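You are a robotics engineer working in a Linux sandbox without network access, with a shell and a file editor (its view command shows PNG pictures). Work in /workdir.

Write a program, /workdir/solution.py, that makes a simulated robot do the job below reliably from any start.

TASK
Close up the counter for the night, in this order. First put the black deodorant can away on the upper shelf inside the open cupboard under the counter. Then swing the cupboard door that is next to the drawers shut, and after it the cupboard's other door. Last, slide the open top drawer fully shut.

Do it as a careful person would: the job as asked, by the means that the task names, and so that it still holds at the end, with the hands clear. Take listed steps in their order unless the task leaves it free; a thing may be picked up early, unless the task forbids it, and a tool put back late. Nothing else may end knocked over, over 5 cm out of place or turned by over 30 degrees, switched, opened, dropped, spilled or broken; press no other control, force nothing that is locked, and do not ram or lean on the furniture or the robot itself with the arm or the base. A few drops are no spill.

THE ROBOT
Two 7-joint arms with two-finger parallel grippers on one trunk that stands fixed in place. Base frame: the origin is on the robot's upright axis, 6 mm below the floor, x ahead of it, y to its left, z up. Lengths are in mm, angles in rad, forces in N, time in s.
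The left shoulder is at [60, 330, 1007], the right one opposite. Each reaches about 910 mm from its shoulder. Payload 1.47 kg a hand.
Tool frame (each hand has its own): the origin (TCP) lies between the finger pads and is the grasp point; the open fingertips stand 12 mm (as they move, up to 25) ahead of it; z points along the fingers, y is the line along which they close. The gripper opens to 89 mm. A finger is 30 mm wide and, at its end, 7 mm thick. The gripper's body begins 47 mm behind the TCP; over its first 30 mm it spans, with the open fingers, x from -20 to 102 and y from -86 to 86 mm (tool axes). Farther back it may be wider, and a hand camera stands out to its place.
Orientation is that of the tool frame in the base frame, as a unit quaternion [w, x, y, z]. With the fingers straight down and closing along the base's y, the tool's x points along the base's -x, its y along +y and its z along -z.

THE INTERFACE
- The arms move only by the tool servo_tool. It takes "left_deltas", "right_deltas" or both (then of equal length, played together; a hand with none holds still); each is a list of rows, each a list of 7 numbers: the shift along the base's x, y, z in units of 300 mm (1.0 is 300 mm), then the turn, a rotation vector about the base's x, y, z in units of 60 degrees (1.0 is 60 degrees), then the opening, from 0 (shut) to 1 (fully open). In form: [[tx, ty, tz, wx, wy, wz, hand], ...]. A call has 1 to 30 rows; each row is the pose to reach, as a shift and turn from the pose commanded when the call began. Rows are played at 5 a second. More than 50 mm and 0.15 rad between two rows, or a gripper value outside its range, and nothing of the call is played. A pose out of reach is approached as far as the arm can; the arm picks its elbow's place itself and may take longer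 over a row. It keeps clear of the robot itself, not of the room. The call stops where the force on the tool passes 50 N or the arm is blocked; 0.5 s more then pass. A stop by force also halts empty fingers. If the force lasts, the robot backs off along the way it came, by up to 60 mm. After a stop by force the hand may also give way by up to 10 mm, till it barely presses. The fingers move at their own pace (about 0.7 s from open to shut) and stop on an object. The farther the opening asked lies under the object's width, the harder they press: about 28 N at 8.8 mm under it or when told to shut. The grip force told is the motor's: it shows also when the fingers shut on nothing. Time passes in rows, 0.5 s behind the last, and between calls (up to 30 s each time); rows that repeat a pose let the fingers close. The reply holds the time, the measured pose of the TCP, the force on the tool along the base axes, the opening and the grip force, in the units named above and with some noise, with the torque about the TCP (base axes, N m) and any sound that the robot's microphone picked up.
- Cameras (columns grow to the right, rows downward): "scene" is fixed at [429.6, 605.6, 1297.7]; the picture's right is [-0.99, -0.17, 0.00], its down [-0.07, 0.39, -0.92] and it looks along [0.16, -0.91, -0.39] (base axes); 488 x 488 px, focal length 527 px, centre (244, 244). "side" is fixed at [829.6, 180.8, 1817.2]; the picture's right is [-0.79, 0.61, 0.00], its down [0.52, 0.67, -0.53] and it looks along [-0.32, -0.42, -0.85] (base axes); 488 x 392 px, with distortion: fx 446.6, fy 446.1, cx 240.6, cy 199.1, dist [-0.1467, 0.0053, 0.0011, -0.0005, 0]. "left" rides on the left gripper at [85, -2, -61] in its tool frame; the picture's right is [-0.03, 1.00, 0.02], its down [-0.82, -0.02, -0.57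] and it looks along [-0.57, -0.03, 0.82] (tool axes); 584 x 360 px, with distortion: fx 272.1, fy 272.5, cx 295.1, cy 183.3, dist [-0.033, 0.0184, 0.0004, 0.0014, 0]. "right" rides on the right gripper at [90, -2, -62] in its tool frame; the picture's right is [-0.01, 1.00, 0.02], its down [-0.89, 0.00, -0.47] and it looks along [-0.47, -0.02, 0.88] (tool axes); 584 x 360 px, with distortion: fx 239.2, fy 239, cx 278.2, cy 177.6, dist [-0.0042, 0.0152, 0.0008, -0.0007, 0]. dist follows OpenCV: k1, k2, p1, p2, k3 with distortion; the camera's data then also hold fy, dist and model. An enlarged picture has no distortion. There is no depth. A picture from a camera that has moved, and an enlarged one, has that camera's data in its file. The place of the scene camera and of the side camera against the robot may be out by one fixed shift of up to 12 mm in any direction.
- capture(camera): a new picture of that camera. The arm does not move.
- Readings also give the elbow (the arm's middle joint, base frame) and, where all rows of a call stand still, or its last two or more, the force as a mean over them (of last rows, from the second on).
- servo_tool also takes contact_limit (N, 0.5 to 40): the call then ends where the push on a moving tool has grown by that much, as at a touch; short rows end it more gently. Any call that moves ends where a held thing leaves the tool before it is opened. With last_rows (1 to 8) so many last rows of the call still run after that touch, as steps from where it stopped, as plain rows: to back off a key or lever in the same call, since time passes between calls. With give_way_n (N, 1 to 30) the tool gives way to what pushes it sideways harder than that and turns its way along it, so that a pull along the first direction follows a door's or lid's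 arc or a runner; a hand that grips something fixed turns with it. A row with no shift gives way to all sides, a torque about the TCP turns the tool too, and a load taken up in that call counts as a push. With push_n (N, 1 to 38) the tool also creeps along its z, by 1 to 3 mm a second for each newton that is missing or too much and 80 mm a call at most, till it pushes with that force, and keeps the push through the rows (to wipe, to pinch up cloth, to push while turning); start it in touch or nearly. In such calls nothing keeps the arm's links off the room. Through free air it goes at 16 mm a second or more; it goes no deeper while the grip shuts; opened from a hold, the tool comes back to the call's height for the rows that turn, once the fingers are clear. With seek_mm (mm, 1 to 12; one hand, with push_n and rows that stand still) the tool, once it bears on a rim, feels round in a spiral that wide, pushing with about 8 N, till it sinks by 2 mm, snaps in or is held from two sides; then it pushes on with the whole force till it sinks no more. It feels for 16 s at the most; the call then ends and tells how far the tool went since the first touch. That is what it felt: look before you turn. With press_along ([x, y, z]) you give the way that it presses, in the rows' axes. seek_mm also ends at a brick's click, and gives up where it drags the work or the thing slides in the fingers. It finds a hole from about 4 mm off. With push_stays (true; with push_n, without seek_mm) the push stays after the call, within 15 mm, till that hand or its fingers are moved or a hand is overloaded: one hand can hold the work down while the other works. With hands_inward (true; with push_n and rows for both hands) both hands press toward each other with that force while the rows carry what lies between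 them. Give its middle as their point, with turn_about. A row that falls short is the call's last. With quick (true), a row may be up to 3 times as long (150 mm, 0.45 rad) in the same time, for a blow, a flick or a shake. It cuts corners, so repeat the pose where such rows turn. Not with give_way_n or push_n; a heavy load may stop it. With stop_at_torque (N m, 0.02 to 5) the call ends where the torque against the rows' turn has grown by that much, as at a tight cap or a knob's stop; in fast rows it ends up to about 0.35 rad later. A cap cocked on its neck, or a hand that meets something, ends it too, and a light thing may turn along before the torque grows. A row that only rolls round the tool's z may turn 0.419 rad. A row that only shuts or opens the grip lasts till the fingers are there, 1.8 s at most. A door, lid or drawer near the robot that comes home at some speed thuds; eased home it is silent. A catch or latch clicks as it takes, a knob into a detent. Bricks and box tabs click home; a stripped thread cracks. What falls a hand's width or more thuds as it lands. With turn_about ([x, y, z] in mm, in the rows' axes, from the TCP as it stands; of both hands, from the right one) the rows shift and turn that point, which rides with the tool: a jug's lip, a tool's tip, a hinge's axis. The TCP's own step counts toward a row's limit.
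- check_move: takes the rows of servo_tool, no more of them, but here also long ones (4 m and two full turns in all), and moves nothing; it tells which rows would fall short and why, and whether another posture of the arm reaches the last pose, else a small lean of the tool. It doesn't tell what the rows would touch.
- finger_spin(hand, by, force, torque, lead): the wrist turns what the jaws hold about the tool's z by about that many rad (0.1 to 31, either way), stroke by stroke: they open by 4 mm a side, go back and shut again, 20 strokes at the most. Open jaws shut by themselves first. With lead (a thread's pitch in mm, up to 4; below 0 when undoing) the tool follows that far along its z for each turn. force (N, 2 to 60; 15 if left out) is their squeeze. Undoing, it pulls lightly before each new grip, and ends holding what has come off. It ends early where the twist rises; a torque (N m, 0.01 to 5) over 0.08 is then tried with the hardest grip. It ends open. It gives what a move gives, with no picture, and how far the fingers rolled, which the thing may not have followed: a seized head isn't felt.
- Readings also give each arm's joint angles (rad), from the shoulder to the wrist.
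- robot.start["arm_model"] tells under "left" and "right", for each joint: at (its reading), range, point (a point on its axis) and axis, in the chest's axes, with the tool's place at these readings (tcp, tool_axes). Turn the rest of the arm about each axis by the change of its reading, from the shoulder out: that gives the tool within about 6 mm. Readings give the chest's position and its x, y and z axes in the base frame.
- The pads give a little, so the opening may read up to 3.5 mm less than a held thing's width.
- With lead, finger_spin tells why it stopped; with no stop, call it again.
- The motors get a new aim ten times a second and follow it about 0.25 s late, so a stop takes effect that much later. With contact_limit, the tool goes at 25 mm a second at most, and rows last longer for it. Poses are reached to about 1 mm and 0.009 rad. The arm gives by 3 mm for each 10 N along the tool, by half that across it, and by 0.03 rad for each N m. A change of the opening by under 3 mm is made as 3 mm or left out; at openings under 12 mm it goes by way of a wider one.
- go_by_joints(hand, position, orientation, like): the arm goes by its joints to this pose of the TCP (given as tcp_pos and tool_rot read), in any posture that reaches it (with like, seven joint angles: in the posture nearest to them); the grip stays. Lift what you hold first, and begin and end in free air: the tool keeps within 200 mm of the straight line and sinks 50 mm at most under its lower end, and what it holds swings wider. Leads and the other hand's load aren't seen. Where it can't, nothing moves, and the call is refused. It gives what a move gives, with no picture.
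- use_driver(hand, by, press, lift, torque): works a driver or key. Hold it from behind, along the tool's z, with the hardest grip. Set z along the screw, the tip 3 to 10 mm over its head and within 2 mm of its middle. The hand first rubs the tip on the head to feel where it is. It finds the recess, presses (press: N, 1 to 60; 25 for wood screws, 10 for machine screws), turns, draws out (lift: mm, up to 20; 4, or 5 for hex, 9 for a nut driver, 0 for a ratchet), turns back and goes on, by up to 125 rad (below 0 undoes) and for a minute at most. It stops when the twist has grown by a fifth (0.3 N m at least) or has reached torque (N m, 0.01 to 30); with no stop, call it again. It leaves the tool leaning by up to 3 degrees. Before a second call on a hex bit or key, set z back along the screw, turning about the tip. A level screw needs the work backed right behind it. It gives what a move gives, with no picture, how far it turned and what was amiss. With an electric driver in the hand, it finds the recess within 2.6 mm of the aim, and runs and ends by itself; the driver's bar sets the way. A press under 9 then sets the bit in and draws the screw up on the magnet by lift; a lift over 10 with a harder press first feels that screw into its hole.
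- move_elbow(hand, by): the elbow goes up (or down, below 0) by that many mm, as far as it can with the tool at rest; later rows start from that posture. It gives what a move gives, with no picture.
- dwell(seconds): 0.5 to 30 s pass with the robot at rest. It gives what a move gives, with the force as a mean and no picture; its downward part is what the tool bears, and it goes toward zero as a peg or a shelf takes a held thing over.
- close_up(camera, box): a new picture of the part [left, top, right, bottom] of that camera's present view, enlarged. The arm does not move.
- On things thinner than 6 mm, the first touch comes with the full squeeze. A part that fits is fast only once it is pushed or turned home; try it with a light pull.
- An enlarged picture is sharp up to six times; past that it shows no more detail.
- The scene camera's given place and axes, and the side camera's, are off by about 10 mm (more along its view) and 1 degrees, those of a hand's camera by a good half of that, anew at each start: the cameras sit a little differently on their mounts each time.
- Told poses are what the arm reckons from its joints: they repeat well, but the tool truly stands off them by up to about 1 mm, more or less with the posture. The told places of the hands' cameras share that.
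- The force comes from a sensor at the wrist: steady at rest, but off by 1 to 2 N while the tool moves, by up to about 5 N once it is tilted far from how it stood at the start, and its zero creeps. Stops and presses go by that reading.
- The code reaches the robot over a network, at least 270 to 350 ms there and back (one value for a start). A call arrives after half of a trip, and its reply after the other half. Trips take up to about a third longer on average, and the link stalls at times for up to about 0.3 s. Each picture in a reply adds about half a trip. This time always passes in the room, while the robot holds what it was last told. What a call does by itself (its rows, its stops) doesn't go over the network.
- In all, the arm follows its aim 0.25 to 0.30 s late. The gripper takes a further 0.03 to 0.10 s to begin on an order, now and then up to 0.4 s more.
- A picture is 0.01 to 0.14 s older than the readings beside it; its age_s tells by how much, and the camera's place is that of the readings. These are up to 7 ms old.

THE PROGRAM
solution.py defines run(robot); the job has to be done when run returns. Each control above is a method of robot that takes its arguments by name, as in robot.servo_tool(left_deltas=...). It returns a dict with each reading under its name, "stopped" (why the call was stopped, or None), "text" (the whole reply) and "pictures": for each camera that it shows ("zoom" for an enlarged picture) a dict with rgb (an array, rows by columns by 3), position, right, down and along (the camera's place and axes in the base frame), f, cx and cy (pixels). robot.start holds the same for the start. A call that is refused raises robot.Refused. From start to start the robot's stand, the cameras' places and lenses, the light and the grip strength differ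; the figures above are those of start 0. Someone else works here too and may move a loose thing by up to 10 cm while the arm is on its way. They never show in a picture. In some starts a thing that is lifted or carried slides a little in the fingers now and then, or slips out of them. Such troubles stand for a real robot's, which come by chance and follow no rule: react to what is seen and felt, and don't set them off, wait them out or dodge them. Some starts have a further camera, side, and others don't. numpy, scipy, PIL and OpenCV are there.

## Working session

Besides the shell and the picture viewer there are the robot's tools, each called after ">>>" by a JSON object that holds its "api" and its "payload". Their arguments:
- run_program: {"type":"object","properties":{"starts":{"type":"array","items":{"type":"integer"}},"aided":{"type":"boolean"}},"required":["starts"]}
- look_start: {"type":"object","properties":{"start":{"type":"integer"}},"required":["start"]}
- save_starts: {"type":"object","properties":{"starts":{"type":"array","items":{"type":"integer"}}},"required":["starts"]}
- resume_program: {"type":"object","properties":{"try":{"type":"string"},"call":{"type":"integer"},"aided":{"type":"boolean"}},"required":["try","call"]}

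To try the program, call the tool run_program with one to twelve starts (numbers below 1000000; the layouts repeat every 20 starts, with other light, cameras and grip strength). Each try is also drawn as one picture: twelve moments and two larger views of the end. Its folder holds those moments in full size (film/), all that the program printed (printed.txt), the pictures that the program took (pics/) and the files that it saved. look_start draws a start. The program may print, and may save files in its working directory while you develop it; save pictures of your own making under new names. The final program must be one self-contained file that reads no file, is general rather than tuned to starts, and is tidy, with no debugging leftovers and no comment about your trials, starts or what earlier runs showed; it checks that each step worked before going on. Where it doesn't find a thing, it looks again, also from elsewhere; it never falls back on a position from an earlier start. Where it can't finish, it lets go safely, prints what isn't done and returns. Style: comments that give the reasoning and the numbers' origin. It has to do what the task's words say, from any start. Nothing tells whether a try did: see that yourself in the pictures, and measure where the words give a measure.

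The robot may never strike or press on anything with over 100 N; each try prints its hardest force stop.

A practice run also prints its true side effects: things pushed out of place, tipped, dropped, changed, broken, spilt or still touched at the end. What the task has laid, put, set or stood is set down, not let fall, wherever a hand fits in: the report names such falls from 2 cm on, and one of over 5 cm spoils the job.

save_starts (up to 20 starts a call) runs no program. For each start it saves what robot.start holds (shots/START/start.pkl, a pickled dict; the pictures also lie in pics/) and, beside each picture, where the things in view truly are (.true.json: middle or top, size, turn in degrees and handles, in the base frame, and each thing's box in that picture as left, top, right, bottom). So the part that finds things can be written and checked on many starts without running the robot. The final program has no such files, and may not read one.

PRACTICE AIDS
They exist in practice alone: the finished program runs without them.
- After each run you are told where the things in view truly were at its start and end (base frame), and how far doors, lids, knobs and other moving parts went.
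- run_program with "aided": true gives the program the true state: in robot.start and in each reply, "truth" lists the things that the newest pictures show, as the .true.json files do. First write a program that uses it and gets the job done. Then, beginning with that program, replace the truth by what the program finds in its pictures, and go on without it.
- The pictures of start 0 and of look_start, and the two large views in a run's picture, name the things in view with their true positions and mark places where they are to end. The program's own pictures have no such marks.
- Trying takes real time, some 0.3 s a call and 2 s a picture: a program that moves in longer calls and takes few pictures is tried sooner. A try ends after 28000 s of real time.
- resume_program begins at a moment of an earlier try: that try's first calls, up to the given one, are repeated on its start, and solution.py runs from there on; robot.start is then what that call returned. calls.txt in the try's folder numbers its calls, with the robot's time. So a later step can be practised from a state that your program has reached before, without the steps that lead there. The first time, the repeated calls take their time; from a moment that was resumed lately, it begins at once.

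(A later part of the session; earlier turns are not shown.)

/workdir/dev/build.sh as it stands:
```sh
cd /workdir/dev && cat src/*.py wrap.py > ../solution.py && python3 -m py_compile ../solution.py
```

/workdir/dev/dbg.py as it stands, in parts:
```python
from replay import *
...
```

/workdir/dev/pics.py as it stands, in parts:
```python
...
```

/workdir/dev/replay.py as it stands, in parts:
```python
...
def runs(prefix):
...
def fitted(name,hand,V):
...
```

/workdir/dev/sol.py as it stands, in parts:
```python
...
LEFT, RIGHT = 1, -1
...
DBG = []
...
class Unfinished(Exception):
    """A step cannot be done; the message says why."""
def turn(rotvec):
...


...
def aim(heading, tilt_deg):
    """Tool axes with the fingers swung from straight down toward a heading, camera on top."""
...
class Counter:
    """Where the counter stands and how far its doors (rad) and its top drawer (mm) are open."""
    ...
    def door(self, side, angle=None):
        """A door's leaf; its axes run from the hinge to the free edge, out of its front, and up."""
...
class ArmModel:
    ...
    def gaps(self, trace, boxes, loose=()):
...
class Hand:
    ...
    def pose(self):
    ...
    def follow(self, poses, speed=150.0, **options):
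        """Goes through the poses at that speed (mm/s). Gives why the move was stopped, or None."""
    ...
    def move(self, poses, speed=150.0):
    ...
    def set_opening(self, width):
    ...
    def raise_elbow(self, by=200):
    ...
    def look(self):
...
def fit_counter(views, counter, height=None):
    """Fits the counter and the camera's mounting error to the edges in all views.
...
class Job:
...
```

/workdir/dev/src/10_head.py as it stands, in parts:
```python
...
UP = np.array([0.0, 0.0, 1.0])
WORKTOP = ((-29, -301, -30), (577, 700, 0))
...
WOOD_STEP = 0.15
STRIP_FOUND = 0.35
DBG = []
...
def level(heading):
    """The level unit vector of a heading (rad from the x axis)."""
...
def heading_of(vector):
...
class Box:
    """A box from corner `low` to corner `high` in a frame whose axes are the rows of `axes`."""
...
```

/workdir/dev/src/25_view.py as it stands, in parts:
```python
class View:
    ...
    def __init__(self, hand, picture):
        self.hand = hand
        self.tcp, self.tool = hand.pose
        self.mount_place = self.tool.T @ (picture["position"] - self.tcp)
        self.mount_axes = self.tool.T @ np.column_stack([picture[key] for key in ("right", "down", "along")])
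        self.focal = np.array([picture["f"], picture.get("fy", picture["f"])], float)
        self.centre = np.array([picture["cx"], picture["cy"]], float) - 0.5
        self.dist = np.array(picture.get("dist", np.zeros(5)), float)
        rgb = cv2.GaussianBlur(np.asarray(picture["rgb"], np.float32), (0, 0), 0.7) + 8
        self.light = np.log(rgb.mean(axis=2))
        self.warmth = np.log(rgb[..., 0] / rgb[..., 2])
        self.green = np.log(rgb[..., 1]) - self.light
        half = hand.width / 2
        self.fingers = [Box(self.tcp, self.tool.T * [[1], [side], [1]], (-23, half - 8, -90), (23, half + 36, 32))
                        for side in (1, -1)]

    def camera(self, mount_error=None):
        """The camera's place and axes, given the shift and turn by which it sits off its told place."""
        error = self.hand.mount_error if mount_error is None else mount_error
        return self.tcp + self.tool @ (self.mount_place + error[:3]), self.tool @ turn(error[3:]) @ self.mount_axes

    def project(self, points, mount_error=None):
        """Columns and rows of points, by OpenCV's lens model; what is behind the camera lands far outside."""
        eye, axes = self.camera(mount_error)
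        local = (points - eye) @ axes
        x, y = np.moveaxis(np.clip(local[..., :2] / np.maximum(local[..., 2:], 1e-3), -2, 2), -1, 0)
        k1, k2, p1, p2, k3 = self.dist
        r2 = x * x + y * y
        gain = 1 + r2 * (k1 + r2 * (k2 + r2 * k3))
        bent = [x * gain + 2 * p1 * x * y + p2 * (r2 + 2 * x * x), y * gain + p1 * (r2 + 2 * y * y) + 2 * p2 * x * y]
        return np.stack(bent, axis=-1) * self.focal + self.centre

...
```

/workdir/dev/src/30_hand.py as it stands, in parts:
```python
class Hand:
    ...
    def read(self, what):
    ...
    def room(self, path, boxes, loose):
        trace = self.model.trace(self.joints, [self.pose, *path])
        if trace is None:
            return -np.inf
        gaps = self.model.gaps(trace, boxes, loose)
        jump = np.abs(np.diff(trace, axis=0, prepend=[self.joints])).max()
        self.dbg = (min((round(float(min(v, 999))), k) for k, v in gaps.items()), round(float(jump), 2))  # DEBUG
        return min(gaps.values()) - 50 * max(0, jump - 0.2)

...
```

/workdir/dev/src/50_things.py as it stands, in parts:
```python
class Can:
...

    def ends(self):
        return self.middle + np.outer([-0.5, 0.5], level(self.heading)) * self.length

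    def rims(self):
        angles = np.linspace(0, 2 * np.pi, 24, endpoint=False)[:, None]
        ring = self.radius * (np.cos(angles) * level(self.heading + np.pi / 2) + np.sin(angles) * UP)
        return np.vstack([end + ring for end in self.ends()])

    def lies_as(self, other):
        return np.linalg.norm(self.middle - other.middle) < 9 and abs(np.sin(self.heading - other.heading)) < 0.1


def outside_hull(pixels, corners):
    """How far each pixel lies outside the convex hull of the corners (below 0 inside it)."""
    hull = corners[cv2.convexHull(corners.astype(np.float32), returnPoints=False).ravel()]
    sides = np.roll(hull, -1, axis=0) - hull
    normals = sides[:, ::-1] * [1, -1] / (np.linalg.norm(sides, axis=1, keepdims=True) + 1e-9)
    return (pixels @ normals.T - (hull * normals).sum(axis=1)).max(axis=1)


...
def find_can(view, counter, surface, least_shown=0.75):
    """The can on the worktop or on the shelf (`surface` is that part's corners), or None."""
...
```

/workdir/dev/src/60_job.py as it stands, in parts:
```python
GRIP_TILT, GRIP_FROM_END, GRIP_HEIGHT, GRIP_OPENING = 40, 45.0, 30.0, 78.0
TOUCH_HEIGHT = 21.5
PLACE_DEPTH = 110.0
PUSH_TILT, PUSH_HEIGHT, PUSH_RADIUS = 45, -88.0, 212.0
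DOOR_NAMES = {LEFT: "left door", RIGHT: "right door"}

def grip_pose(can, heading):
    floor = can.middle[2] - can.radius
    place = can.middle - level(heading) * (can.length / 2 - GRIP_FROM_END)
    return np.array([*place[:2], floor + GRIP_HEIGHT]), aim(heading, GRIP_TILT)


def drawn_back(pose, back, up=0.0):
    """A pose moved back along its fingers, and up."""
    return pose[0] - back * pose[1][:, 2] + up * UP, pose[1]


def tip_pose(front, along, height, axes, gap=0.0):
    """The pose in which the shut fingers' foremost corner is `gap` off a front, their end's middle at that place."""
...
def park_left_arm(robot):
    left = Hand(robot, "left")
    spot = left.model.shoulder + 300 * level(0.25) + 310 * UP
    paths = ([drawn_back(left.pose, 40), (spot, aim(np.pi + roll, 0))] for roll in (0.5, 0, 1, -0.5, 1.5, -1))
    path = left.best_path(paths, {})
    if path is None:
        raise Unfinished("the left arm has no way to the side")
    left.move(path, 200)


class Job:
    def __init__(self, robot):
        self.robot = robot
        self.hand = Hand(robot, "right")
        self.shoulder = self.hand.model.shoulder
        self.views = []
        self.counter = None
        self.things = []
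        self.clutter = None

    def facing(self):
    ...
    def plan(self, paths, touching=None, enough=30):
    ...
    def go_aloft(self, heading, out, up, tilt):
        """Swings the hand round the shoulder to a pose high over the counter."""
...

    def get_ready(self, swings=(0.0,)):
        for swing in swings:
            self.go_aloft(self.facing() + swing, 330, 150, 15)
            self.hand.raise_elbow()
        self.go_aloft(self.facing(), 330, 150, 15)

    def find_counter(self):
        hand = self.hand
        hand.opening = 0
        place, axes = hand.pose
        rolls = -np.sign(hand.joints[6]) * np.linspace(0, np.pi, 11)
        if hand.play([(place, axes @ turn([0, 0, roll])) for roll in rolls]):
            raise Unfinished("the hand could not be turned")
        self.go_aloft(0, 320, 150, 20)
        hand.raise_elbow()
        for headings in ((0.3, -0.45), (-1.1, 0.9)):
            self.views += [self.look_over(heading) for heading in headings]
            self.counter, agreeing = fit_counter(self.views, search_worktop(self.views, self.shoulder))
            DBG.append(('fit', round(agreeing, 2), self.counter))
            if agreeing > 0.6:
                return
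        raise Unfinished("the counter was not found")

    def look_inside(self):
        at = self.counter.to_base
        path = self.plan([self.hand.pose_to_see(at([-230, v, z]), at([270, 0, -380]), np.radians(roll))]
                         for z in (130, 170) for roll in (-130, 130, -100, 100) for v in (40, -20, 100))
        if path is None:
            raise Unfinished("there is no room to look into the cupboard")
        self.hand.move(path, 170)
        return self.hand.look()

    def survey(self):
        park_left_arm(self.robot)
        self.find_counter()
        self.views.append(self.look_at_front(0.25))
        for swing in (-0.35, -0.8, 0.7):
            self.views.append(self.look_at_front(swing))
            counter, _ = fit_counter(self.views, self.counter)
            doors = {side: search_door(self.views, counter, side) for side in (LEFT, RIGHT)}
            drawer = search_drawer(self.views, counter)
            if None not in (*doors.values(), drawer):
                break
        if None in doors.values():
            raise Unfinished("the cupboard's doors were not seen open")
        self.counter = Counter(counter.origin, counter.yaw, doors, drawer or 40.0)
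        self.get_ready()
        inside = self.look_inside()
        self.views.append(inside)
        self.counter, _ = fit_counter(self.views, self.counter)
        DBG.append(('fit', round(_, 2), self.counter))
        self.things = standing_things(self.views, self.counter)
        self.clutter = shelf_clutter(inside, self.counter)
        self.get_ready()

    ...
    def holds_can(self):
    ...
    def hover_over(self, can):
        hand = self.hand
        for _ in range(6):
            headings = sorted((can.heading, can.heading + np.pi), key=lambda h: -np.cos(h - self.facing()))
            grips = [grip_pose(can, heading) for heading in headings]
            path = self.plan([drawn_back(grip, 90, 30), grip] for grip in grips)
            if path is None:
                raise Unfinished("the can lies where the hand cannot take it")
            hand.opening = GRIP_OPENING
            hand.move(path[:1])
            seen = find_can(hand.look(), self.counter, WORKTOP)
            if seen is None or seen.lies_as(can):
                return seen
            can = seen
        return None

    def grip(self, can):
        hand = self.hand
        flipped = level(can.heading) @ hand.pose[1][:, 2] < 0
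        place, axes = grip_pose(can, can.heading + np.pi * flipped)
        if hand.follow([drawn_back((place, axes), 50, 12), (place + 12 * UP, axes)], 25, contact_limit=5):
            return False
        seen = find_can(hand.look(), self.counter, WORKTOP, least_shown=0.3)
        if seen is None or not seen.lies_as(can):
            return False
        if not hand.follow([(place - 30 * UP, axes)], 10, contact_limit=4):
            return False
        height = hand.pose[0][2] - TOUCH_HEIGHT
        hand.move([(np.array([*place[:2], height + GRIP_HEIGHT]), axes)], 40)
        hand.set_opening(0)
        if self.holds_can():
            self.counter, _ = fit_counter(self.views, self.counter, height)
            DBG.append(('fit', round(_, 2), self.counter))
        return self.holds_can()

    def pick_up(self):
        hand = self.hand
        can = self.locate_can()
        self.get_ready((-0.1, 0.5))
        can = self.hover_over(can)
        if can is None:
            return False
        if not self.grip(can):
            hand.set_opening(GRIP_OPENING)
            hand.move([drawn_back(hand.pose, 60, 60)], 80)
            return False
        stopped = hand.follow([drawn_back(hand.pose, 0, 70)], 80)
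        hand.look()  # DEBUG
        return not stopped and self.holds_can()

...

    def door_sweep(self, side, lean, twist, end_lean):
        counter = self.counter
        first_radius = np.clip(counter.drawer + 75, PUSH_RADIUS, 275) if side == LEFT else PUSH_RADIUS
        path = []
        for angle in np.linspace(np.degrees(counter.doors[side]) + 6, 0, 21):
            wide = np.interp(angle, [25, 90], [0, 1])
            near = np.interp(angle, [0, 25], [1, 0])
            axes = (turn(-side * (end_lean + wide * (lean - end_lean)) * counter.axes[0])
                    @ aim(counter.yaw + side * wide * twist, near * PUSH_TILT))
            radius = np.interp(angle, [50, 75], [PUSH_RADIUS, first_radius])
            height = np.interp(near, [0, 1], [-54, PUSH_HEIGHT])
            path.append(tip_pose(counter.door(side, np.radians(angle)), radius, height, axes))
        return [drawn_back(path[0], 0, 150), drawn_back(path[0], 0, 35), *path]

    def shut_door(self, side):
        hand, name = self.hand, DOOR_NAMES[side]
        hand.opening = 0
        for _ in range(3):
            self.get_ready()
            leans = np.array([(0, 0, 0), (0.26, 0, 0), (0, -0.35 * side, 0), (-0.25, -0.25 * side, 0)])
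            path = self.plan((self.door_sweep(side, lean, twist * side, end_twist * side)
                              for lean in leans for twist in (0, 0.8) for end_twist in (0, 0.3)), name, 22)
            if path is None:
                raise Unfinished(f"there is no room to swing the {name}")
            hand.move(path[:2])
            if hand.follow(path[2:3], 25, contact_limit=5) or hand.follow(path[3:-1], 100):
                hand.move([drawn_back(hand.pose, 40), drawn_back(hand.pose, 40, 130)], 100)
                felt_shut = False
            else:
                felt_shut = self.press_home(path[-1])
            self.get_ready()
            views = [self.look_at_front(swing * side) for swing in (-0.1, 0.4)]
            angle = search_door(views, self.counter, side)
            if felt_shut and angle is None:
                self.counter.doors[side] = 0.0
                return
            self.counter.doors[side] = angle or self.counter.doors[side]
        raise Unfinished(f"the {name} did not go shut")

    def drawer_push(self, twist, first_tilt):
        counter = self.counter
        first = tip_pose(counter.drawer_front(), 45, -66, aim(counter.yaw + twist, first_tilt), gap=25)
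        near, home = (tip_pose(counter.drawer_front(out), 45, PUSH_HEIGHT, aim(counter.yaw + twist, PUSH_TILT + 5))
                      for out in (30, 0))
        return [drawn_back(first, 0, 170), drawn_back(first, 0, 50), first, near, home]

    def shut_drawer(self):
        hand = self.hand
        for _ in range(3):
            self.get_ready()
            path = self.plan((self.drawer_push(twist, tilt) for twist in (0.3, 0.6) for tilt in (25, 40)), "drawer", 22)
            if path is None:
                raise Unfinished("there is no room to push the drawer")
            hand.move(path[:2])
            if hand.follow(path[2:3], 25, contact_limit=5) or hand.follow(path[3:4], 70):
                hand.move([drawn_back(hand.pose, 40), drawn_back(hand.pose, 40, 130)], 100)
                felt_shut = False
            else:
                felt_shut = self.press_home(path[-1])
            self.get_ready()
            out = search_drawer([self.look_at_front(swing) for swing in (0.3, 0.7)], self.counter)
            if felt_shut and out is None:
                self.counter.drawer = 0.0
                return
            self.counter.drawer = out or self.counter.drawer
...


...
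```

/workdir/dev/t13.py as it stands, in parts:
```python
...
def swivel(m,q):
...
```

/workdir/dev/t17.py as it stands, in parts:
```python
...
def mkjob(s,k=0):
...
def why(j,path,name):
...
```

```bash
cd /workdir/dev && python3 - <<'E'
p='/workdir/dev/src/60_job.py';s=open(p).read()
a=s.index('    def door_sweep');b=s.index('    def shut_door')
s=s[:a]+'''    def pushing_axes(self, tilt, lean, twist=0.0):
        return turn(lean * self.counter.axes[0]) @ aim(self.counter.yaw + twist, tilt)

    def door_sweep(self, side, twist, first_lean, last_lean):
        counter = self.counter
        first_radius = np.clip(counter.drawer + 75, PUSH_RADIUS, 275) if side == LEFT else PUSH_RADIUS
        path = []
        for angle in np.linspace(np.degrees(counter.doors[side]) + 6, 0, 21):
            wide = np.interp(angle, [25, 90], [0, 1])
            tilt = np.interp(angle, [0, 22, 90], [PUSH_TILT, 8, 0])
            axes = self.pushing_axes(tilt, last_lean + wide * (first_lean - last_lean), wide * twist)
            radius = np.interp(angle, [50, 75], [PUSH_RADIUS, first_radius])
            height = np.interp(angle, [0, 22], [PUSH_HEIGHT, -52])
            path.append(tip_pose(counter.door(side, np.radians(angle)), radius, height, axes))
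        return [drawn_back(path[0], 0, 150), drawn_back(path[0], 0, 35), *path]

    def door_sweeps(self, side):
        for twist, first_lean, last_lean in itertools.product((0, 0.8), (0, -0.3), (0, -0.35, 0.35)):
            yield self.door_sweep(side, side * twist, side * first_lean, side * last_lean)

'''+s[b:]
a=s.index('            leans = np');b=s.index('            if path is None:\n                raise Unfinished(f"there is no room to swing')
s=s[:a]+'            path = self.plan(self.door_sweeps(side), name, 15)\n'+s[b:]
a=s.index('    def drawer_push');b=s.index('    def shut_drawer')
s=s[:a]+'''    def drawer_pushes(self):
        front = self.counter.drawer_front
        for along, lean in itertools.product((198, 120, 45), (0, 0.35)):
            first = tip_pose(front(), along, -62, self.pushing_axes(25, lean), gap=25)
            near, home = (tip_pose(front(out), along, PUSH_HEIGHT, self.pushing_axes(PUSH_TILT, lean)) for out in (30, 0))
            yield [drawn_back(first, 0, 170), drawn_back(first, 0, 50), first, near, home]

'''+s[b:]
s=s.replace('self.plan((self.drawer_push(twist, tilt) for twist in (0.3, 0.6) for tilt in (25, 40)), "drawer", 22)','self.plan(self.drawer_pushes(), "drawer", 15)')
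s=s.replace("45, -88.0, 212.0","45, -80.0, 212.0")
open(p,'w').write(s)
p='/workdir/dev/src/30_hand.py';s=open(p).read()
s=s.replace("return min(gaps.values()) - 50 * max(0, jump - 0.2)","return min(gaps.values()) * min(1, 0.22 / max(jump, 0.01))")
open(p,'w').write(s)
E
cat > t18.py <<'E'
from t17 import *
from multiprocessing import Pool
def one(s):
    o=[]
    for side in(1,-1,0):
     for k,ang in((-.35,None),(0,108),(.35,None)):
      j=mkjob(s,k)
      if ang: j.counter.doors[-1]=np.radians(ang);j.counter.drawer=230
      if side<1: j.counter.doors[1]=0
      if side==0: j.counter.doors[-1]=0
      sol.DBG.clear();j.plan(j.door_sweeps(side),DOOR_NAMES[side],15) if side else j.plan(j.drawer_pushes(),'drawer',15)
      d=sol.DBG[0][2];o.append('NONE' if d is None else '#%d %s%d j%.1f'%(d[0],d[1][0][1][:1],d[1][0][0],d[1][1]))
     o.append('|')
    return f'{s} '+' '.join(o)
for l in Pool(2).map(one,range(20)): print(l)
E
OMP_NUM_THREADS=1 python3 t18.py
```

```text
0 #1 w20 j0.1 #0 w20 j0.3 #0 w20 j0.3 | #2 w20 j0.3 #1 w20 j0.3 #1 w20 j0.3 | #1 w20 j0.3 #0 w20 j0.2 #0 w20 j0.2 |
1 #1 w20 j0.2 #1 w20 j0.2 #1 w20 j0.2 | #1 w20 j0.2 #0 w20 j0.2 #0 w20 j0.2 | #5 w20 j0.2 #0 w20 j0.2 #0 w20 j0.1 |
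2 #0 w20 j0.2 #0 w20 j0.2 #0 w20 j0.2 | #2 w20 j0.2 #1 w20 j0.3 #2 w20 j0.2 | NONE #1 w20 j0.1 #1 w20 j0.1 |
3 #1 w20 j0.1 #1 w20 j0.2 #1 w20 j0.2 | #1 w20 j0.2 #1 w20 j0.3 #1 w20 j0.1 | #1 w20 j0.1 #1 w20 j0.1 #0 w20 j0.1 |
4 #2 w20 j0.3 #0 w20 j0.2 #1 w20 j0.3 | #1 w20 j0.2 #1 w20 j0.2 #0 w20 j0.2 | #0 w20 j0.1 #0 w20 j0.1 #0 w20 j0.1 |
5 #1 w20 j0.3 #1 w20 j0.2 #1 w20 j0.2 | #1 w20 j0.2 #1 w20 j0.3 #1 w20 j0.2 | #1 m16 j0.1 #1 w20 j0.2 #0 w20 j0.1 |
6 #1 w20 j0.2 #1 w20 j0.2 #1 w20 j0.2 | #1 w20 j0.2 #1 w20 j0.3 #1 w20 j0.1 | #3 w20 j0.2 #1 m19 j0.2 #0 w20 j0.1 |
7 #1 w20 j0.2 #1 w20 j0.2 #1 w20 j0.2 | #0 w20 j0.2 #1 w20 j0.2 #1 w20 j0.3 | #5 w20 j0.2 #0 w20 j0.2 #0 w20 j0.1 |
8 #0 w20 j0.2 #10 w20 j0.3 #1 w20 j0.2 | #1 w20 j0.2 #4 w20 j0.3 #1 w20 j0.1 | #4 m8 j0.1 #1 m20 j0.1 #0 w20 j0.1 |
9 #1 w20 j0.2 #0 w20 j0.3 #0 w20 j0.2 | #2 w20 j0.3 #1 w20 j0.3 #2 w20 j0.2 | NONE #0 w20 j0.2 #0 w20 j0.3 |
10 #1 w20 j0.2 #0 w20 j0.3 #0 w20 j0.3 | #2 w20 j0.3 #1 w20 j0.3 #1 w20 j0.3 | #5 m5 j0.1 #0 w20 j0.2 #0 w20 j0.2 |
11 #10 w20 j0.3 #1 w20 j0.2 #1 w20 j0.2 | #1 w20 j0.3 #0 w20 j0.2 #1 w20 j0.2 | #3 w20 j0.2 #1 m19 j0.2 #0 w20 j0.1 |
12 #10 m15 j0.2 #1 w20 j0.2 #1 w20 j0.2 | #1 w20 j0.3 #1 w20 j0.2 #1 w20 j0.2 | #5 w20 j0.2 #3 m15 j0.2 #0 w20 j0.1 |
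13 #1 w20 j0.2 #1 w20 j0.2 #1 w20 j0.2 | #0 w20 j0.2 #1 w20 j0.2 #1 w20 j0.2 | #5 w20 j0.2 #0 w20 j0.2 #0 w20 j0.1 |
14 #1 w20 j0.2 #1 w20 j0.2 #1 w20 j0.2 | #0 w20 j0.3 #0 w20 j0.2 #1 w20 j0.2 | #5 w20 j0.2 #0 w20 j0.3 #0 w20 j0.1 |
15 #0 w20 j0.2 #0 w20 j0.2 #0 w20 j0.2 | #2 w20 j0.2 #2 w20 j0.2 #2 w20 j0.2 | #3 w20 j0.4 #2 w20 j0.3 #3 w20 j0.1 |
16 #0 s20 j0.3 #1 w20 j0.2 #1 w20 j0.2 | #1 w20 j0.2 #0 w20 j0.2 #1 w20 j0.1 | #5 w20 j0.2 #0 w20 j0.3 #0 w20 j0.1 |
17 #7 w20 j0.2 #1 w20 j0.2 #1 w20 j0.2 | #1 w20 j0.3 #0 w20 j0.2 #1 w20 j0.2 | #5 w20 j0.2 #0 w20 j0.2 #0 w20 j0.1 |
18 #1 w20 j0.2 #1 w20 j0.2 #1 w20 j0.2 | #1 w20 j0.3 #10 w20 j0.3 #0 w20 j0.2 | #3 w20 j0.1 #0 w20 j0.3 #0 w20 j0.1 |
19 #1 w20 j0.2 #1 w20 j0.2 #1 w20 j0.2 | #0 w20 j0.3 #0 w20 j0.2 #1 w20 j0.2 | #5 w20 j0.2 #0 w20 j0.2 #0 w20 j0.1 |
```

```bash
cd /workdir/dev && python3 - <<'E'
p='/workdir/dev/src/25_view.py';s=open(p).read()
a=s.index('        self.fingers = ');b=s.index('    def camera')
s=s[:a]+'''        self.fingers = [Box(self.tcp, self.tool.T * [[1], [side], [1]], (-20, half - 6, -90), (20, half + thick, ahead))
                        for side in (1, -1) for thick, ahead in ((15, 28), (26, -3), (45, -25))]

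'''+s[b:]
s=s.replace('''np.maximum(local[..., 2:], 1e-3), -2, 2), -1, 0)''','''np.maximum(local[..., 2:], 1e-3), -9, 9), -1, 0)''').replace("r2 = x * x + y * y","r2 = np.minimum(x * x + y * y, 2.6)")
open(p,'w').write(s)
p='/workdir/dev/src/60_job.py';s=open(p).read()
a=s.index('    def get_ready');b=s.index('    def find_counter')
s=s[:a]+'''    def get_ready(self, swing=0.0):
        for more in (-0.1, 0.5):
            self.go_aloft(self.facing() + swing + more, 330, 150, 15)
            self.hand.raise_elbow()
        self.go_aloft(self.facing() + swing, 330, 150, 15)

'''+s[b:]
s=s.replace("self.get_ready((-0.1, 0.5))","self.get_ready()")
s=s.replace('''            self.get_ready()
            path = self.plan(self.drawer_pushes()''','''            self.get_ready(0.4)
            path = self.plan(self.drawer_pushes()''')
s=s.replace('''            self.get_ready()
            views = [''','''            views = [''').replace('''            self.get_ready()
            out = search''','''            out = search''')
s=s.replace("at([270, 0, -380])","at([330, 0, -380])")
a=s.index('    def grip(self');b=s.index('    def pick_up')
s=s[:a]+'''    def grip(self, can):
        hand = self.hand
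        place, axes = grip_pose(can, hand.pose[1][:, 2])
        if hand.follow([drawn_back((place, axes), 50, 18), (place + 18 * UP, axes)], 25, contact_limit=5):
            return False
        seen = find_can(hand.look(), self.counter, WORKTOP, least_shown=0.3)
        if seen is None or not seen.lies_as(can, axes[:, 2], 14):
            return False
        if not hand.follow([(place - 35 * UP, axes)], 10, contact_limit=4):
            return False
        height = hand.pose[0][2] - TOUCH_HEIGHT
        hand.move([(np.array([*place[:2], height + GRIP_HEIGHT]), axes)], 40)
        hand.set_opening(0)
        if self.holds_can():
            self.counter, _ = fit_counter(self.views, self.counter, height)
            DBG.append(('fit', round(_, 2), self.counter))
        return self.holds_can()

'''+s[b:]
a=s.index('def grip_pose');b=s.index('def drawn_back')
s=s[:a]+'''def grip_pose(can, toward):
    near, far = can.ends(toward)
    heading = heading_of(far - near)
    return near + GRIP_FROM_END * level(heading) + (GRIP_HEIGHT - can.radius) * UP, aim(heading, GRIP_TILT)


'''+s[b:]
s=s.replace('''            headings = sorted((can.heading, can.heading + np.pi), key=lambda h: -np.cos(h - self.facing()))
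            grips = [grip_pose(can, heading) for heading in headings]
''','''            grips = [grip_pose(can, sign * (can.middle - self.shoulder)) for sign in (1, -1)]
''').replace("seen.lies_as(can):","seen.lies_as(can, hand.pose[1][:, 2], 20):")
open(p,'w').write(s)
p='/workdir/dev/src/50_things.py';s=open(p).read()
a=s.index('    def ends');b=s.index('    def rims')
s=s[:a]+'''    def ends(self, toward=UP):
        """The middles of its two ends, the farther one in the direction `toward` last."""
        ends = self.middle + np.outer([-0.5, 0.5], level(self.heading)) * self.length
        return ends if level(self.heading) @ toward >= 0 else ends[::-1]

'''+s[b:]
a=s.index('    def lies_as');b=s.index('def outside_hull')
s=s[:a]+'''    def lies_as(self, other, toward, within):
        apart = np.linalg.norm(self.ends(toward)[1] - other.ends(toward)[1])
        return apart < within and abs(np.sin(self.heading - other.heading)) < 0.17


'''+s[b:]
open(p,'w').write(s)
p='/workdir/dev/src/10_head.py';s=open(p).read()
s=s.replace("STRIP_FOUND = 0.35","STRIP_FOUND = 0.42")
open(p,'w').write(s)
E
sh build.sh
```

```text
(no output)
```

>>> {"api": "run_program", "payload": {"starts": [60,62,63,64,67,68,55], "aided": true}}

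```text
start 60: the program ran to its end; ended at 226 s after 108 calls; force stops 0; side effects: none; picture: runs/009_start60/film.png
truly, at the start (base frame, mm): deodorant can middle [704.0, -535.0, 929.0], turned 51.0 degrees; top stock cupboard shelf top [751.0, -702.0, 526.0], turned -129.0 degrees; left stock cupboard door middle [584.0, -197.0, 517.0], turned to 90.0 degrees (shut 0.0, open 108.0); right stock cupboard door middle [216.0, -654.0, 517.0], turned to 93.5 degrees (shut 0.0, open 108.0); top drawer unit drawer middle [878.0, -163.0, 787.0], slid to 150.0 (shut 0.0, open 475.0); measuring jug middle [511.0, -756.0, 978.0], turned -149.0 degrees; deodorant cap middle [741.0, -566.0, 929.0], turned 51.0 degrees
truly, at the end (base frame, mm): deodorant can middle [668.0, -520.0, 549.0], turned 51.0 degrees; top stock cupboard shelf top [751.0, -702.0, 526.0], turned -129.0 degrees; left stock cupboard door middle [619.0, -405.0, 517.0], turned to -0.0 degrees (shut 0.0, open 108.0); right stock cupboard door middle [433.0, -637.0, 517.0], turned to -0.0 degrees (shut 0.0, open 108.0); top drawer unit drawer middle [995.0, -257.0, 787.0], slid to -0.0 (shut 0.0, open 475.0)
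truly, parts that move: left stock cupboard door turns from 0 (shut) to 108 (open) degrees: 90 at the start, -0 to 90 on the way, -0 at the end; right stock cupboard door turns from 0 (shut) to 108 (open) degrees: 93.5 at the start, 0 to 93.5 on the way, -0 at the end; top drawer unit drawer slides from 0 (shut) to 475 (open) mm: 150 at the start, 0 to 150 on the way, -0 at the end; second drawer unit drawer slides from 0 (shut) to 475 (open) mm: -0 at the start, -0 to -0 on the way, -0 at the end; third drawer unit drawer slides from 0 (shut) to 475 (open) mm: 0 at the start, 0 to 0 on the way, 0 at the end
Done: the can is on the upper shelf, and both doors and the drawer are shut.

start 62: the program ran to its end; ended at 225 s after 108 calls; force stops 0; side effects: none; picture: runs/009_start62/film.png
truly, at the start (base frame, mm): deodorant can middle [665.0, -17.0, 933.0], turned 94.0 degrees; left stock cupboard door middle [351.0, 133.0, 520.0], turned to 83.0 degrees (shut 0.0, open 108.0); right stock cupboard door middle [386.0, -431.0, 520.0], turned to 92.2 degrees (shut 0.0, open 108.0); top drawer unit drawer middle [541.0, 375.0, 790.0], slid to 150.0 (shut 0.0, open 475.0); lid middle [642.0, 412.0, 1138.0], turned -96.0 degrees; deodorant cap middle [713.0, -14.0, 933.0], turned 94.0 degrees; orange juice bottle middle [642.0, 412.0, 1026.0], turned -96.0 degrees
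truly, at the end (base frame, mm): deodorant can middle [628.0, -25.0, 553.0], turned 94.0 degrees; left stock cupboard door middle [514.0, 22.0, 520.0], turned to -0.0 degrees (shut 0.0, open 108.0); right stock cupboard door middle [534.0, -275.0, 520.0], turned to -0.0 degrees (shut 0.0, open 108.0); top drawer unit drawer middle [690.0, 385.0, 790.0], slid to -0.0 (shut 0.0, open 475.0); lid middle [642.0, 412.0, 1138.0], turned -96.0 degrees; orange juice bottle middle [642.0, 412.0, 1026.0], turned -96.0 degrees; drink can middle [597.0, 505.0, 965.0], turned -49.0 degrees
truly, parts that move: left stock cupboard door turns from 0 (shut) to 108 (open) degrees: 83 at the start, -0 to 83 on the way, -0 at the end; right stock cupboard door turns from 0 (shut) to 108 (open) degrees: 92.2 at the start, 0 to 92.2 on the way, -0 at the end; top drawer unit drawer slides from 0 (shut) to 475 (open) mm: 150 at the start, 0 to 150 on the way, -0 at the end; second drawer unit drawer slides from 0 (shut) to 475 (open) mm: -0 at the start, -0 to -0 on the way, -0 at the end; third drawer unit drawer slides from 0 (shut) to 475 (open) mm: 0 at the start, 0 to 0 on the way, 0 at the end
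Done: the can is on the upper shelf, and both doors and the drawer are shut.

start 63: the program ran to its end; ended at 225 s after 108 calls; force stops 0; side effects: none; picture: runs/009_start63/film.png
truly, at the start (base frame, mm): deodorant can middle [707.0, -309.0, 918.0], turned 84.0 degrees; left stock cupboard door middle [424.0, -95.0, 505.0], turned to 87.3 degrees (shut 0.0, open 108.0); right stock cupboard door middle [363.0, -650.0, 505.0], turned to 85.3 degrees (shut 0.0, open 108.0); top drawer unit drawer middle [653.0, 99.0, 775.0], slid to 150.0 (shut 0.0, open 475.0); measuring jug middle [736.0, -557.0, 966.0], turned -123.0 degrees; lid middle [759.0, 118.0, 1123.0], turned -106.0 degrees; orange juice bottle middle [759.0, 118.0, 1010.0], turned -106.0 degrees; deodorant cap middle [755.0, -314.0, 918.0], turned 84.0 degrees
truly, at the end (base frame, mm): deodorant can middle [670.0, -314.0, 538.0], turned 84.0 degrees; left stock cupboard door middle [565.0, -244.0, 505.0], turned to -0.0 degrees (shut 0.0, open 108.0); right stock cupboard door middle [532.0, -540.0, 505.0], turned to -0.0 degrees (shut 0.0, open 108.0); top drawer unit drawer middle [803.0, 83.0, 775.0], slid to -0.0 (shut 0.0, open 475.0)
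truly, parts that move: left stock cupboard door turns from 0 (shut) to 108 (open) degrees: 87.3 at the start, -0 to 87.3 on the way, -0 at the end; right stock cupboard door turns from 0 (shut) to 108 (open) degrees: 85.3 at the start, -0 to 85.3 on the way, -0 at the end; top drawer unit drawer slides from 0 (shut) to 475 (open) mm: 150 at the start, -0 to 150 on the way, -0 at the end; second drawer unit drawer slides from 0 (shut) to 475 (open) mm: -0 at the start, -0 to -0 on the way, -0 at the end; third drawer unit drawer slides from 0 (shut) to 475 (open) mm: 0 at the start, 0 to 0 on the way, 0 at the end
Done: the can is on the upper shelf, and both doors and the drawer are shut.

start 64: the program ran to its end; ended at 227 s after 108 calls; force stops 0; side effects: none; picture: runs/009_start64/film.png
truly, at the start (base frame, mm): deodorant can middle [576.0, -693.0, 919.0], turned 51.0 degrees; top stock cupboard shelf top [623.0, -859.0, 515.0], turned -129.0 degrees; left stock cupboard door middle [455.0, -355.0, 506.0], turned to 90.0 degrees (shut 0.0, open 108.0); right stock cupboard door middle [95.0, -806.0, 506.0], turned to 90.0 degrees (shut 0.0, open 108.0); top drawer unit drawer middle [738.0, -311.0, 776.0], slid to 163.8 (shut 0.0, open 475.0); deodorant cap middle [614.0, -723.0, 919.0], turned 51.0 degrees
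truly, at the end (base frame, mm): deodorant can middle [537.0, -681.0, 539.0], turned 51.0 degrees; top stock cupboard shelf top [623.0, -859.0, 515.0], turned -129.0 degrees; left stock cupboard door middle [491.0, -562.0, 506.0], turned to -0.0 degrees (shut 0.0, open 108.0); right stock cupboard door middle [305.0, -795.0, 506.0], turned to -0.0 degrees (shut 0.0, open 108.0); top drawer unit drawer middle [866.0, -413.0, 776.0], slid to -0.0 (shut 0.0, open 475.0)
truly, parts that move: left stock cupboard door turns from 0 (shut) to 108 (open) degrees: 90 at the start, -0 to 90 on the way, -0 at the end; right stock cupboard door turns from 0 (shut) to 108 (open) degrees: 90 at the start, 0 to 90 on the way, -0 at the end; top drawer unit drawer slides from 0 (shut) to 475 (open) mm: 163.8 at the start, 0 to 163.8 on the way, -0 at the end; second drawer unit drawer slides from 0 (shut) to 475 (open) mm: -0 at the start, -0 to -0 on the way, -0 at the end; third drawer unit drawer slides from 0 (shut) to 475 (open) mm: 0 at the start, 0 to 0 on the way, 0 at the end
Done: the can is on the upper shelf, and both doors and the drawer are shut.

start 67: the program ran to its end; ended at 226 s after 108 calls; force stops 0; side effects: none; picture: runs/009_start67/film.png
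truly, at the start (base frame, mm): deodorant can middle [651.0, -112.0, 926.0], turned 93.0 degrees; left stock cupboard door middle [337.0, 61.0, 514.0], turned to 90.0 degrees (shut 0.0, open 108.0); right stock cupboard door middle [367.0, -535.0, 514.0], turned to 97.5 degrees (shut 0.0, open 108.0); top drawer unit drawer middle [534.0, 283.0, 784.0], slid to 150.0 (shut 0.0, open 475.0); lid middle [635.0, 318.0, 1132.0], turned -97.0 degrees; orange juice bottle middle [635.0, 318.0, 1019.0], turned -97.0 degrees; deodorant cap middle [699.0, -109.0, 926.0], turned 93.0 degrees; drink can middle [582.0, 404.0, 960.0], turned -111.0 degrees; measuring jug middle [631.0, -381.0, 975.0], turned -23.0 degrees
truly, at the end (base frame, mm): deodorant can middle [617.0, -123.0, 546.0], turned 93.0 degrees; left stock cupboard door middle [502.0, -71.0, 514.0], turned to -0.0 degrees (shut 0.0, open 108.0); right stock cupboard door middle [517.0, -368.0, 514.0], turned to -0.0 degrees (shut 0.0, open 108.0); top drawer unit drawer middle [683.0, 290.0, 784.0], slid to -0.0 (shut 0.0, open 475.0); lid middle [635.0, 318.0, 1132.0], turned -97.0 degrees; drink can middle [582.0, 404.0, 960.0], turned -111.0 degrees; orange juice bottle middle [635.0, 318.0, 1019.0], turned -97.0 degrees
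truly, parts that move: left stock cupboard door turns from 0 (shut) to 108 (open) degrees: 90 at the start, -0 to 90 on the way, -0 at the end; right stock cupboard door turns from 0 (shut) to 108 (open) degrees: 97.5 at the start, -0 to 97.5 on the way, -0 at the end; top drawer unit drawer slides from 0 (shut) to 475 (open) mm: 150 at the start, 0 to 150 on the way, -0 at the end; second drawer unit drawer slides from 0 (shut) to 475 (open) mm: -0 at the start, -0 to -0 on the way, -0 at the end; third drawer unit drawer slides from 0 (shut) to 475 (open) mm: 0 at the start, 0 to 0 on the way, 0 at the end
Done: the can is on the upper shelf, and both doors and the drawer are shut.

start 68: the program ran to its end; ended at 187 s after 92 calls; force stops 0; side effects: none; picture: runs/009_start68/film.png
truly, at the start (base frame, mm): deodorant can middle [672.0, -317.0, 926.0], turned 84.0 degrees; top stock cupboard shelf top [800.0, -432.0, 522.0], turned -96.0 degrees; left stock cupboard door middle [389.0, -116.0, 513.0], turned to 82.2 degrees (shut 0.0, open 108.0); right stock cupboard door middle [329.0, -651.0, 513.0], turned to 82.7 degrees (shut 0.0, open 108.0); top drawer unit drawer middle [607.0, 92.0, 783.0], slid to 161.9 (shut 0.0, open 475.0); lid middle [725.0, 109.0, 1131.0], turned -106.0 degrees
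truly, at the end (base frame, mm): deodorant can middle [633.0, -291.0, 546.0], turned 84.0 degrees; top stock cupboard shelf top [800.0, -432.0, 522.0], turned -96.0 degrees; left stock cupboard door middle [530.0, -252.0, 513.0], turned to -0.0 degrees (shut 0.0, open 108.0); right stock cupboard door middle [329.0, -651.0, 513.0], turned to 82.7 degrees (shut 0.0, open 108.0); top drawer unit drawer middle [607.0, 92.0, 783.0], slid to 161.9 (shut 0.0, open 475.0); measuring jug middle [613.0, -552.0, 975.0], turned -107.0 degrees
truly, parts that move: left stock cupboard door turns from 0 (shut) to 108 (open) degrees: 82.2 at the start, -0 to 82.2 on the way, -0 at the end; right stock cupboard door turns from 0 (shut) to 108 (open) degrees: 82.7 at the start, 82.7 to 82.7 on the way, 82.7 at the end; top drawer unit drawer slides from 0 (shut) to 475 (open) mm: 161.9 at the start, 161.9 to 161.9 on the way, 161.9 at the end; second drawer unit drawer slides from 0 (shut) to 475 (open) mm: -0 at the start, -0 to -0 on the way, -0 at the end; third drawer unit drawer slides from 0 (shut) to 475 (open) mm: 0 at the start, 0 to 0 on the way, 0 at the end
Stopped: there is no room to swing the right door. Not done: shut the other door; shut the top drawer.

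start 55: the program ran to its end; ended at 231 s after 108 calls; force stops 0; side effects: none; picture: runs/009_start55/film.png
truly, at the start (base frame, mm): deodorant can middle [691.0, -24.0, 916.0], turned 86.0 degrees; left stock cupboard door middle [401.0, 184.0, 505.0], turned to 90.0 degrees (shut 0.0, open 108.0); right stock cupboard door middle [362.0, -398.0, 505.0], turned to 92.3 degrees (shut 0.0, open 108.0); top drawer unit drawer middle [621.0, 381.0, 774.0], slid to 150.0 (shut 0.0, open 475.0); measuring jug middle [747.0, -258.0, 966.0], turned -119.0 degrees; lid middle [726.0, 404.0, 1123.0], turned -104.0 degrees; deodorant cap middle [738.0, -28.0, 916.0], turned 86.0 degrees
truly, at the end (base frame, mm): deodorant can middle [654.0, -31.0, 537.0], turned 86.0 degrees; left stock cupboard door middle [548.0, 34.0, 505.0], turned to -0.0 degrees (shut 0.0, open 108.0); right stock cupboard door middle [529.0, -263.0, 505.0], turned to -0.0 degrees (shut 0.0, open 108.0); top drawer unit drawer middle [771.0, 371.0, 774.0], slid to -0.0 (shut 0.0, open 475.0); lid middle [726.0, 404.0, 1123.0], turned -104.0 degrees
truly, parts that move: left stock cupboard door turns from 0 (shut) to 108 (open) degrees: 90 at the start, -0 to 90 on the way, -0 at the end; right stock cupboard door turns from 0 (shut) to 108 (open) degrees: 92.3 at the start, -0 to 92.3 on the way, -0 at the end; top drawer unit drawer slides from 0 (shut) to 475 (open) mm: 150 at the start, -0 to 150 on the way, -0 at the end; second drawer unit drawer slides from 0 (shut) to 475 (open) mm: -0 at the start, -0 to -0 on the way, -0 at the end; third drawer unit drawer slides from 0 (shut) to 475 (open) mm: 0 at the start, 0 to 0 on the way, 0 at the end
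Done: the can is on the upper shelf, and both doors and the drawer are shut.
```

```bash
cd /workdir/dev && python3 dbg.py 009 door,drawer,fit,press,STOP,"on shelf" | sed -E 's/[0-9]+://g; s/press 15 True/p/g'; cat > t19.py <<'E'
from t17 import *
from t13 import swivel
for name,hand,V,L in runs('009_start68'):
    c,W=fitted(name,hand,V);D=pickle.load(open(f'/workdir/runs/{name}/dbg.pkl','rb'));c=[d[2] for i,d in D if d[0]=='fit'][-1]
    j=Job(types.SimpleNamespace(start=L[0][2]));j.hand=hand;j.counter=Counter(c['origin'],c['yaw'],c['doors'],c['drawer']);j.counter.doors[1]=0
    print(hand.joints,swivel(hand.model,hand.joints));print([why(j,p,'right door') for p in j.door_sweeps(-1)])
for name,hand,V,L in runs('009'):
    m=hand.model;q=None;o=[]
    for n,k,r in L:
        if 'right_joint angles' not in r: continue
        if n=='move_elbow': o.append('%.0f>%.0f'%(swivel(m,q),swivel(m,r['right_joint angles'])))
        q=r['right_joint angles']
    print(name,*o)
E
python3 t19.py
```

```text
55 | fit 0.97 [-1.6,4.3,3.3,0.7] door 0.95 0.12 door 0.69 0.05 drawer 1.0 0.37 fit 0.96 [-1.0,1.6,-0.6,0.4,0.1,-0.6,1.1] fit 0.95 [-1.6,1.1,1.0,0.3,-0.1,-0.6,0.8] on shelf [124.7,92.3,-357.8] p -2.5 door 0.32 0.15 p -1.9 door 0.15 0.15 p -3.5 drawer 0.13 0.1
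60 | fit 0.91 [3.2,-1.8,-16.8,0.0] door 0.97 0.11 door 0.95 0.12 drawer 0.88 0.34 fit 0.96 [-0.4,0.2,-0.9,0.1,0.2,-0.3,0.6] fit 0.96 [-1.0,-0.6,1.0,-0.0,0.0,-0.4,0.6] on shelf [124.4,89.5,-355.9] p -1.1 door 0.13 0.09 p -1.3 door 0.09 0.07 p -0.9 drawer 0.28 0.14
62 | fit 0.98 [1.3,-3.1,-8.0,-0.2] door 0.99 0.16 door 0.62 0.1 drawer 0.99 0.38 fit 0.94 [0.3,0.1,-1.4,0.0,0.0,-0.5,0.7] fit 0.96 [-0.4,-0.5,1.3,-0.0,-0.2,-0.6,0.4] on shelf [125.5,95.0,-356.0] p -0.6 door 0.22 0.07 p -1.0 door 0.16 0.07 p -0.6 drawer 0.24 0.1
63 | fit 0.99 [0.3,2.4,7.4,0.4] door 1.0 0.13 door 0.98 0.24 drawer 1.0 0.47 fit 0.93 [-0.6,1.0,3.4,0.1,-0.1,-0.2,1.4] fit 0.93 [-0.3,1.1,2.5,0.1,-0.0,-0.2,1.4] on shelf [127.6,89.5,-356.8] p -0.9 door 0.16 0.15 p -0.6 door 0.23 0.15 p -1.5 drawer 0.23 0.21
64 | fit 0.89 [-3.0,9.0,15.1,0.6] door 0.88 0.12 door 0.49 0.29 drawer 0.98 0.35 fit 0.95 [0.7,-0.1,3.2,0.1,-0.1,-0.2,0.2] fit 0.95 [0.7,-0.1,3.4,0.1,-0.2,-0.2,0.2] on shelf [126.2,83.0,-357.1] p -0.6 door 0.13 0.07 p -0.2 door 0.19 0.13 p -0.9 drawer 0.27 0.27
67 | fit 0.95 [-6.0,-3.0,16.3,-0.6] door 0.93 0.15 door 0.76 0.08 drawer 0.82 0.43 fit 0.95 [0.4,-3.3,3.3,-0.3,-0.1,-0.2,0.8] fit 0.95 [1.0,-2.6,1.1,-0.3,0.1,-0.1,0.9] on shelf [126.2,92.4,-356.9] p 0.9 door 0.19 0.17 p 0.1 door 0.13 0.11 p 2.3 drawer 0.27 0.24
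68 | fit 0.95 [17.3,-2.6,-13.0,0.5] door 0.98 0.11 door 0.93 0.17 drawer 0.99 0.39 fit 0.92 [3.5,4.4,-11.0,0.5,0.6,-0.1,0.8] fit 0.97 [-1.2,0.6,1.2,0.0,-0.3,-0.5,0.4] on shelf [122.7,121.3,-357.2] p -1.1 door 0.12 0.12
[-1.43 -0.38  0.93  1.66 -2.71 -1.49  2.69] 28.030438505405975
['q5@8/48', 'q5@8/48', 'q5@8/48', 'q5@9/48', 'q5@9/48', 'q5@9/48', 'q5@8/48', 'q5@8/48', 'q5@8/48', 'q5@8/48', 'q5@8/48', 'q5@8/48']
009_start55 -19>-19 -7>-7 8>8 -6>-6 9>9 -6>-6 9>9 5>5 20>7 -20>-9 7>7 -12>-12 2>2
009_start60 47>15 5>5 20>8 -6>-6 9>9 -6>-7 9>9 -1>-1 15>15 -19>-4 10>10 29>23 39>20
009_start62 -27>-17 -5>-5 9>9 -4>-4 11>11 -4>-4 11>11 5>5 20>8 -21>-9 7>7 23>14 30>23
009_start63 28>18 13>13 29>24 8>8 25>15 -1>-1 14>14 10>10 26>17 -18>-4 12>12 27>18 33>8
009_start64 54>15 -5>-5 11>11 -3>-3 11>11 -4>-4 11>11 -3>-3 13>13 -20>-9 6>6 23>14 30>24
009_start67 -7>-7 -0>-0 15>15 1>1 16>16 1>1 16>16 10>10 26>17 -19>-5 11>11 17>17 33>8
009_start68 -7>-7 -10>-10 6>6 -8>-8 7>7 -8>-8 8>7 -7>-7 8>8 1>1 16>16 32>14 36>20
```

```bash
cd /workdir/dev && python3 pics.py "009_start[56][245]" 0.6 "[1,2,3,4]" 4
```

```text
(no output)
```

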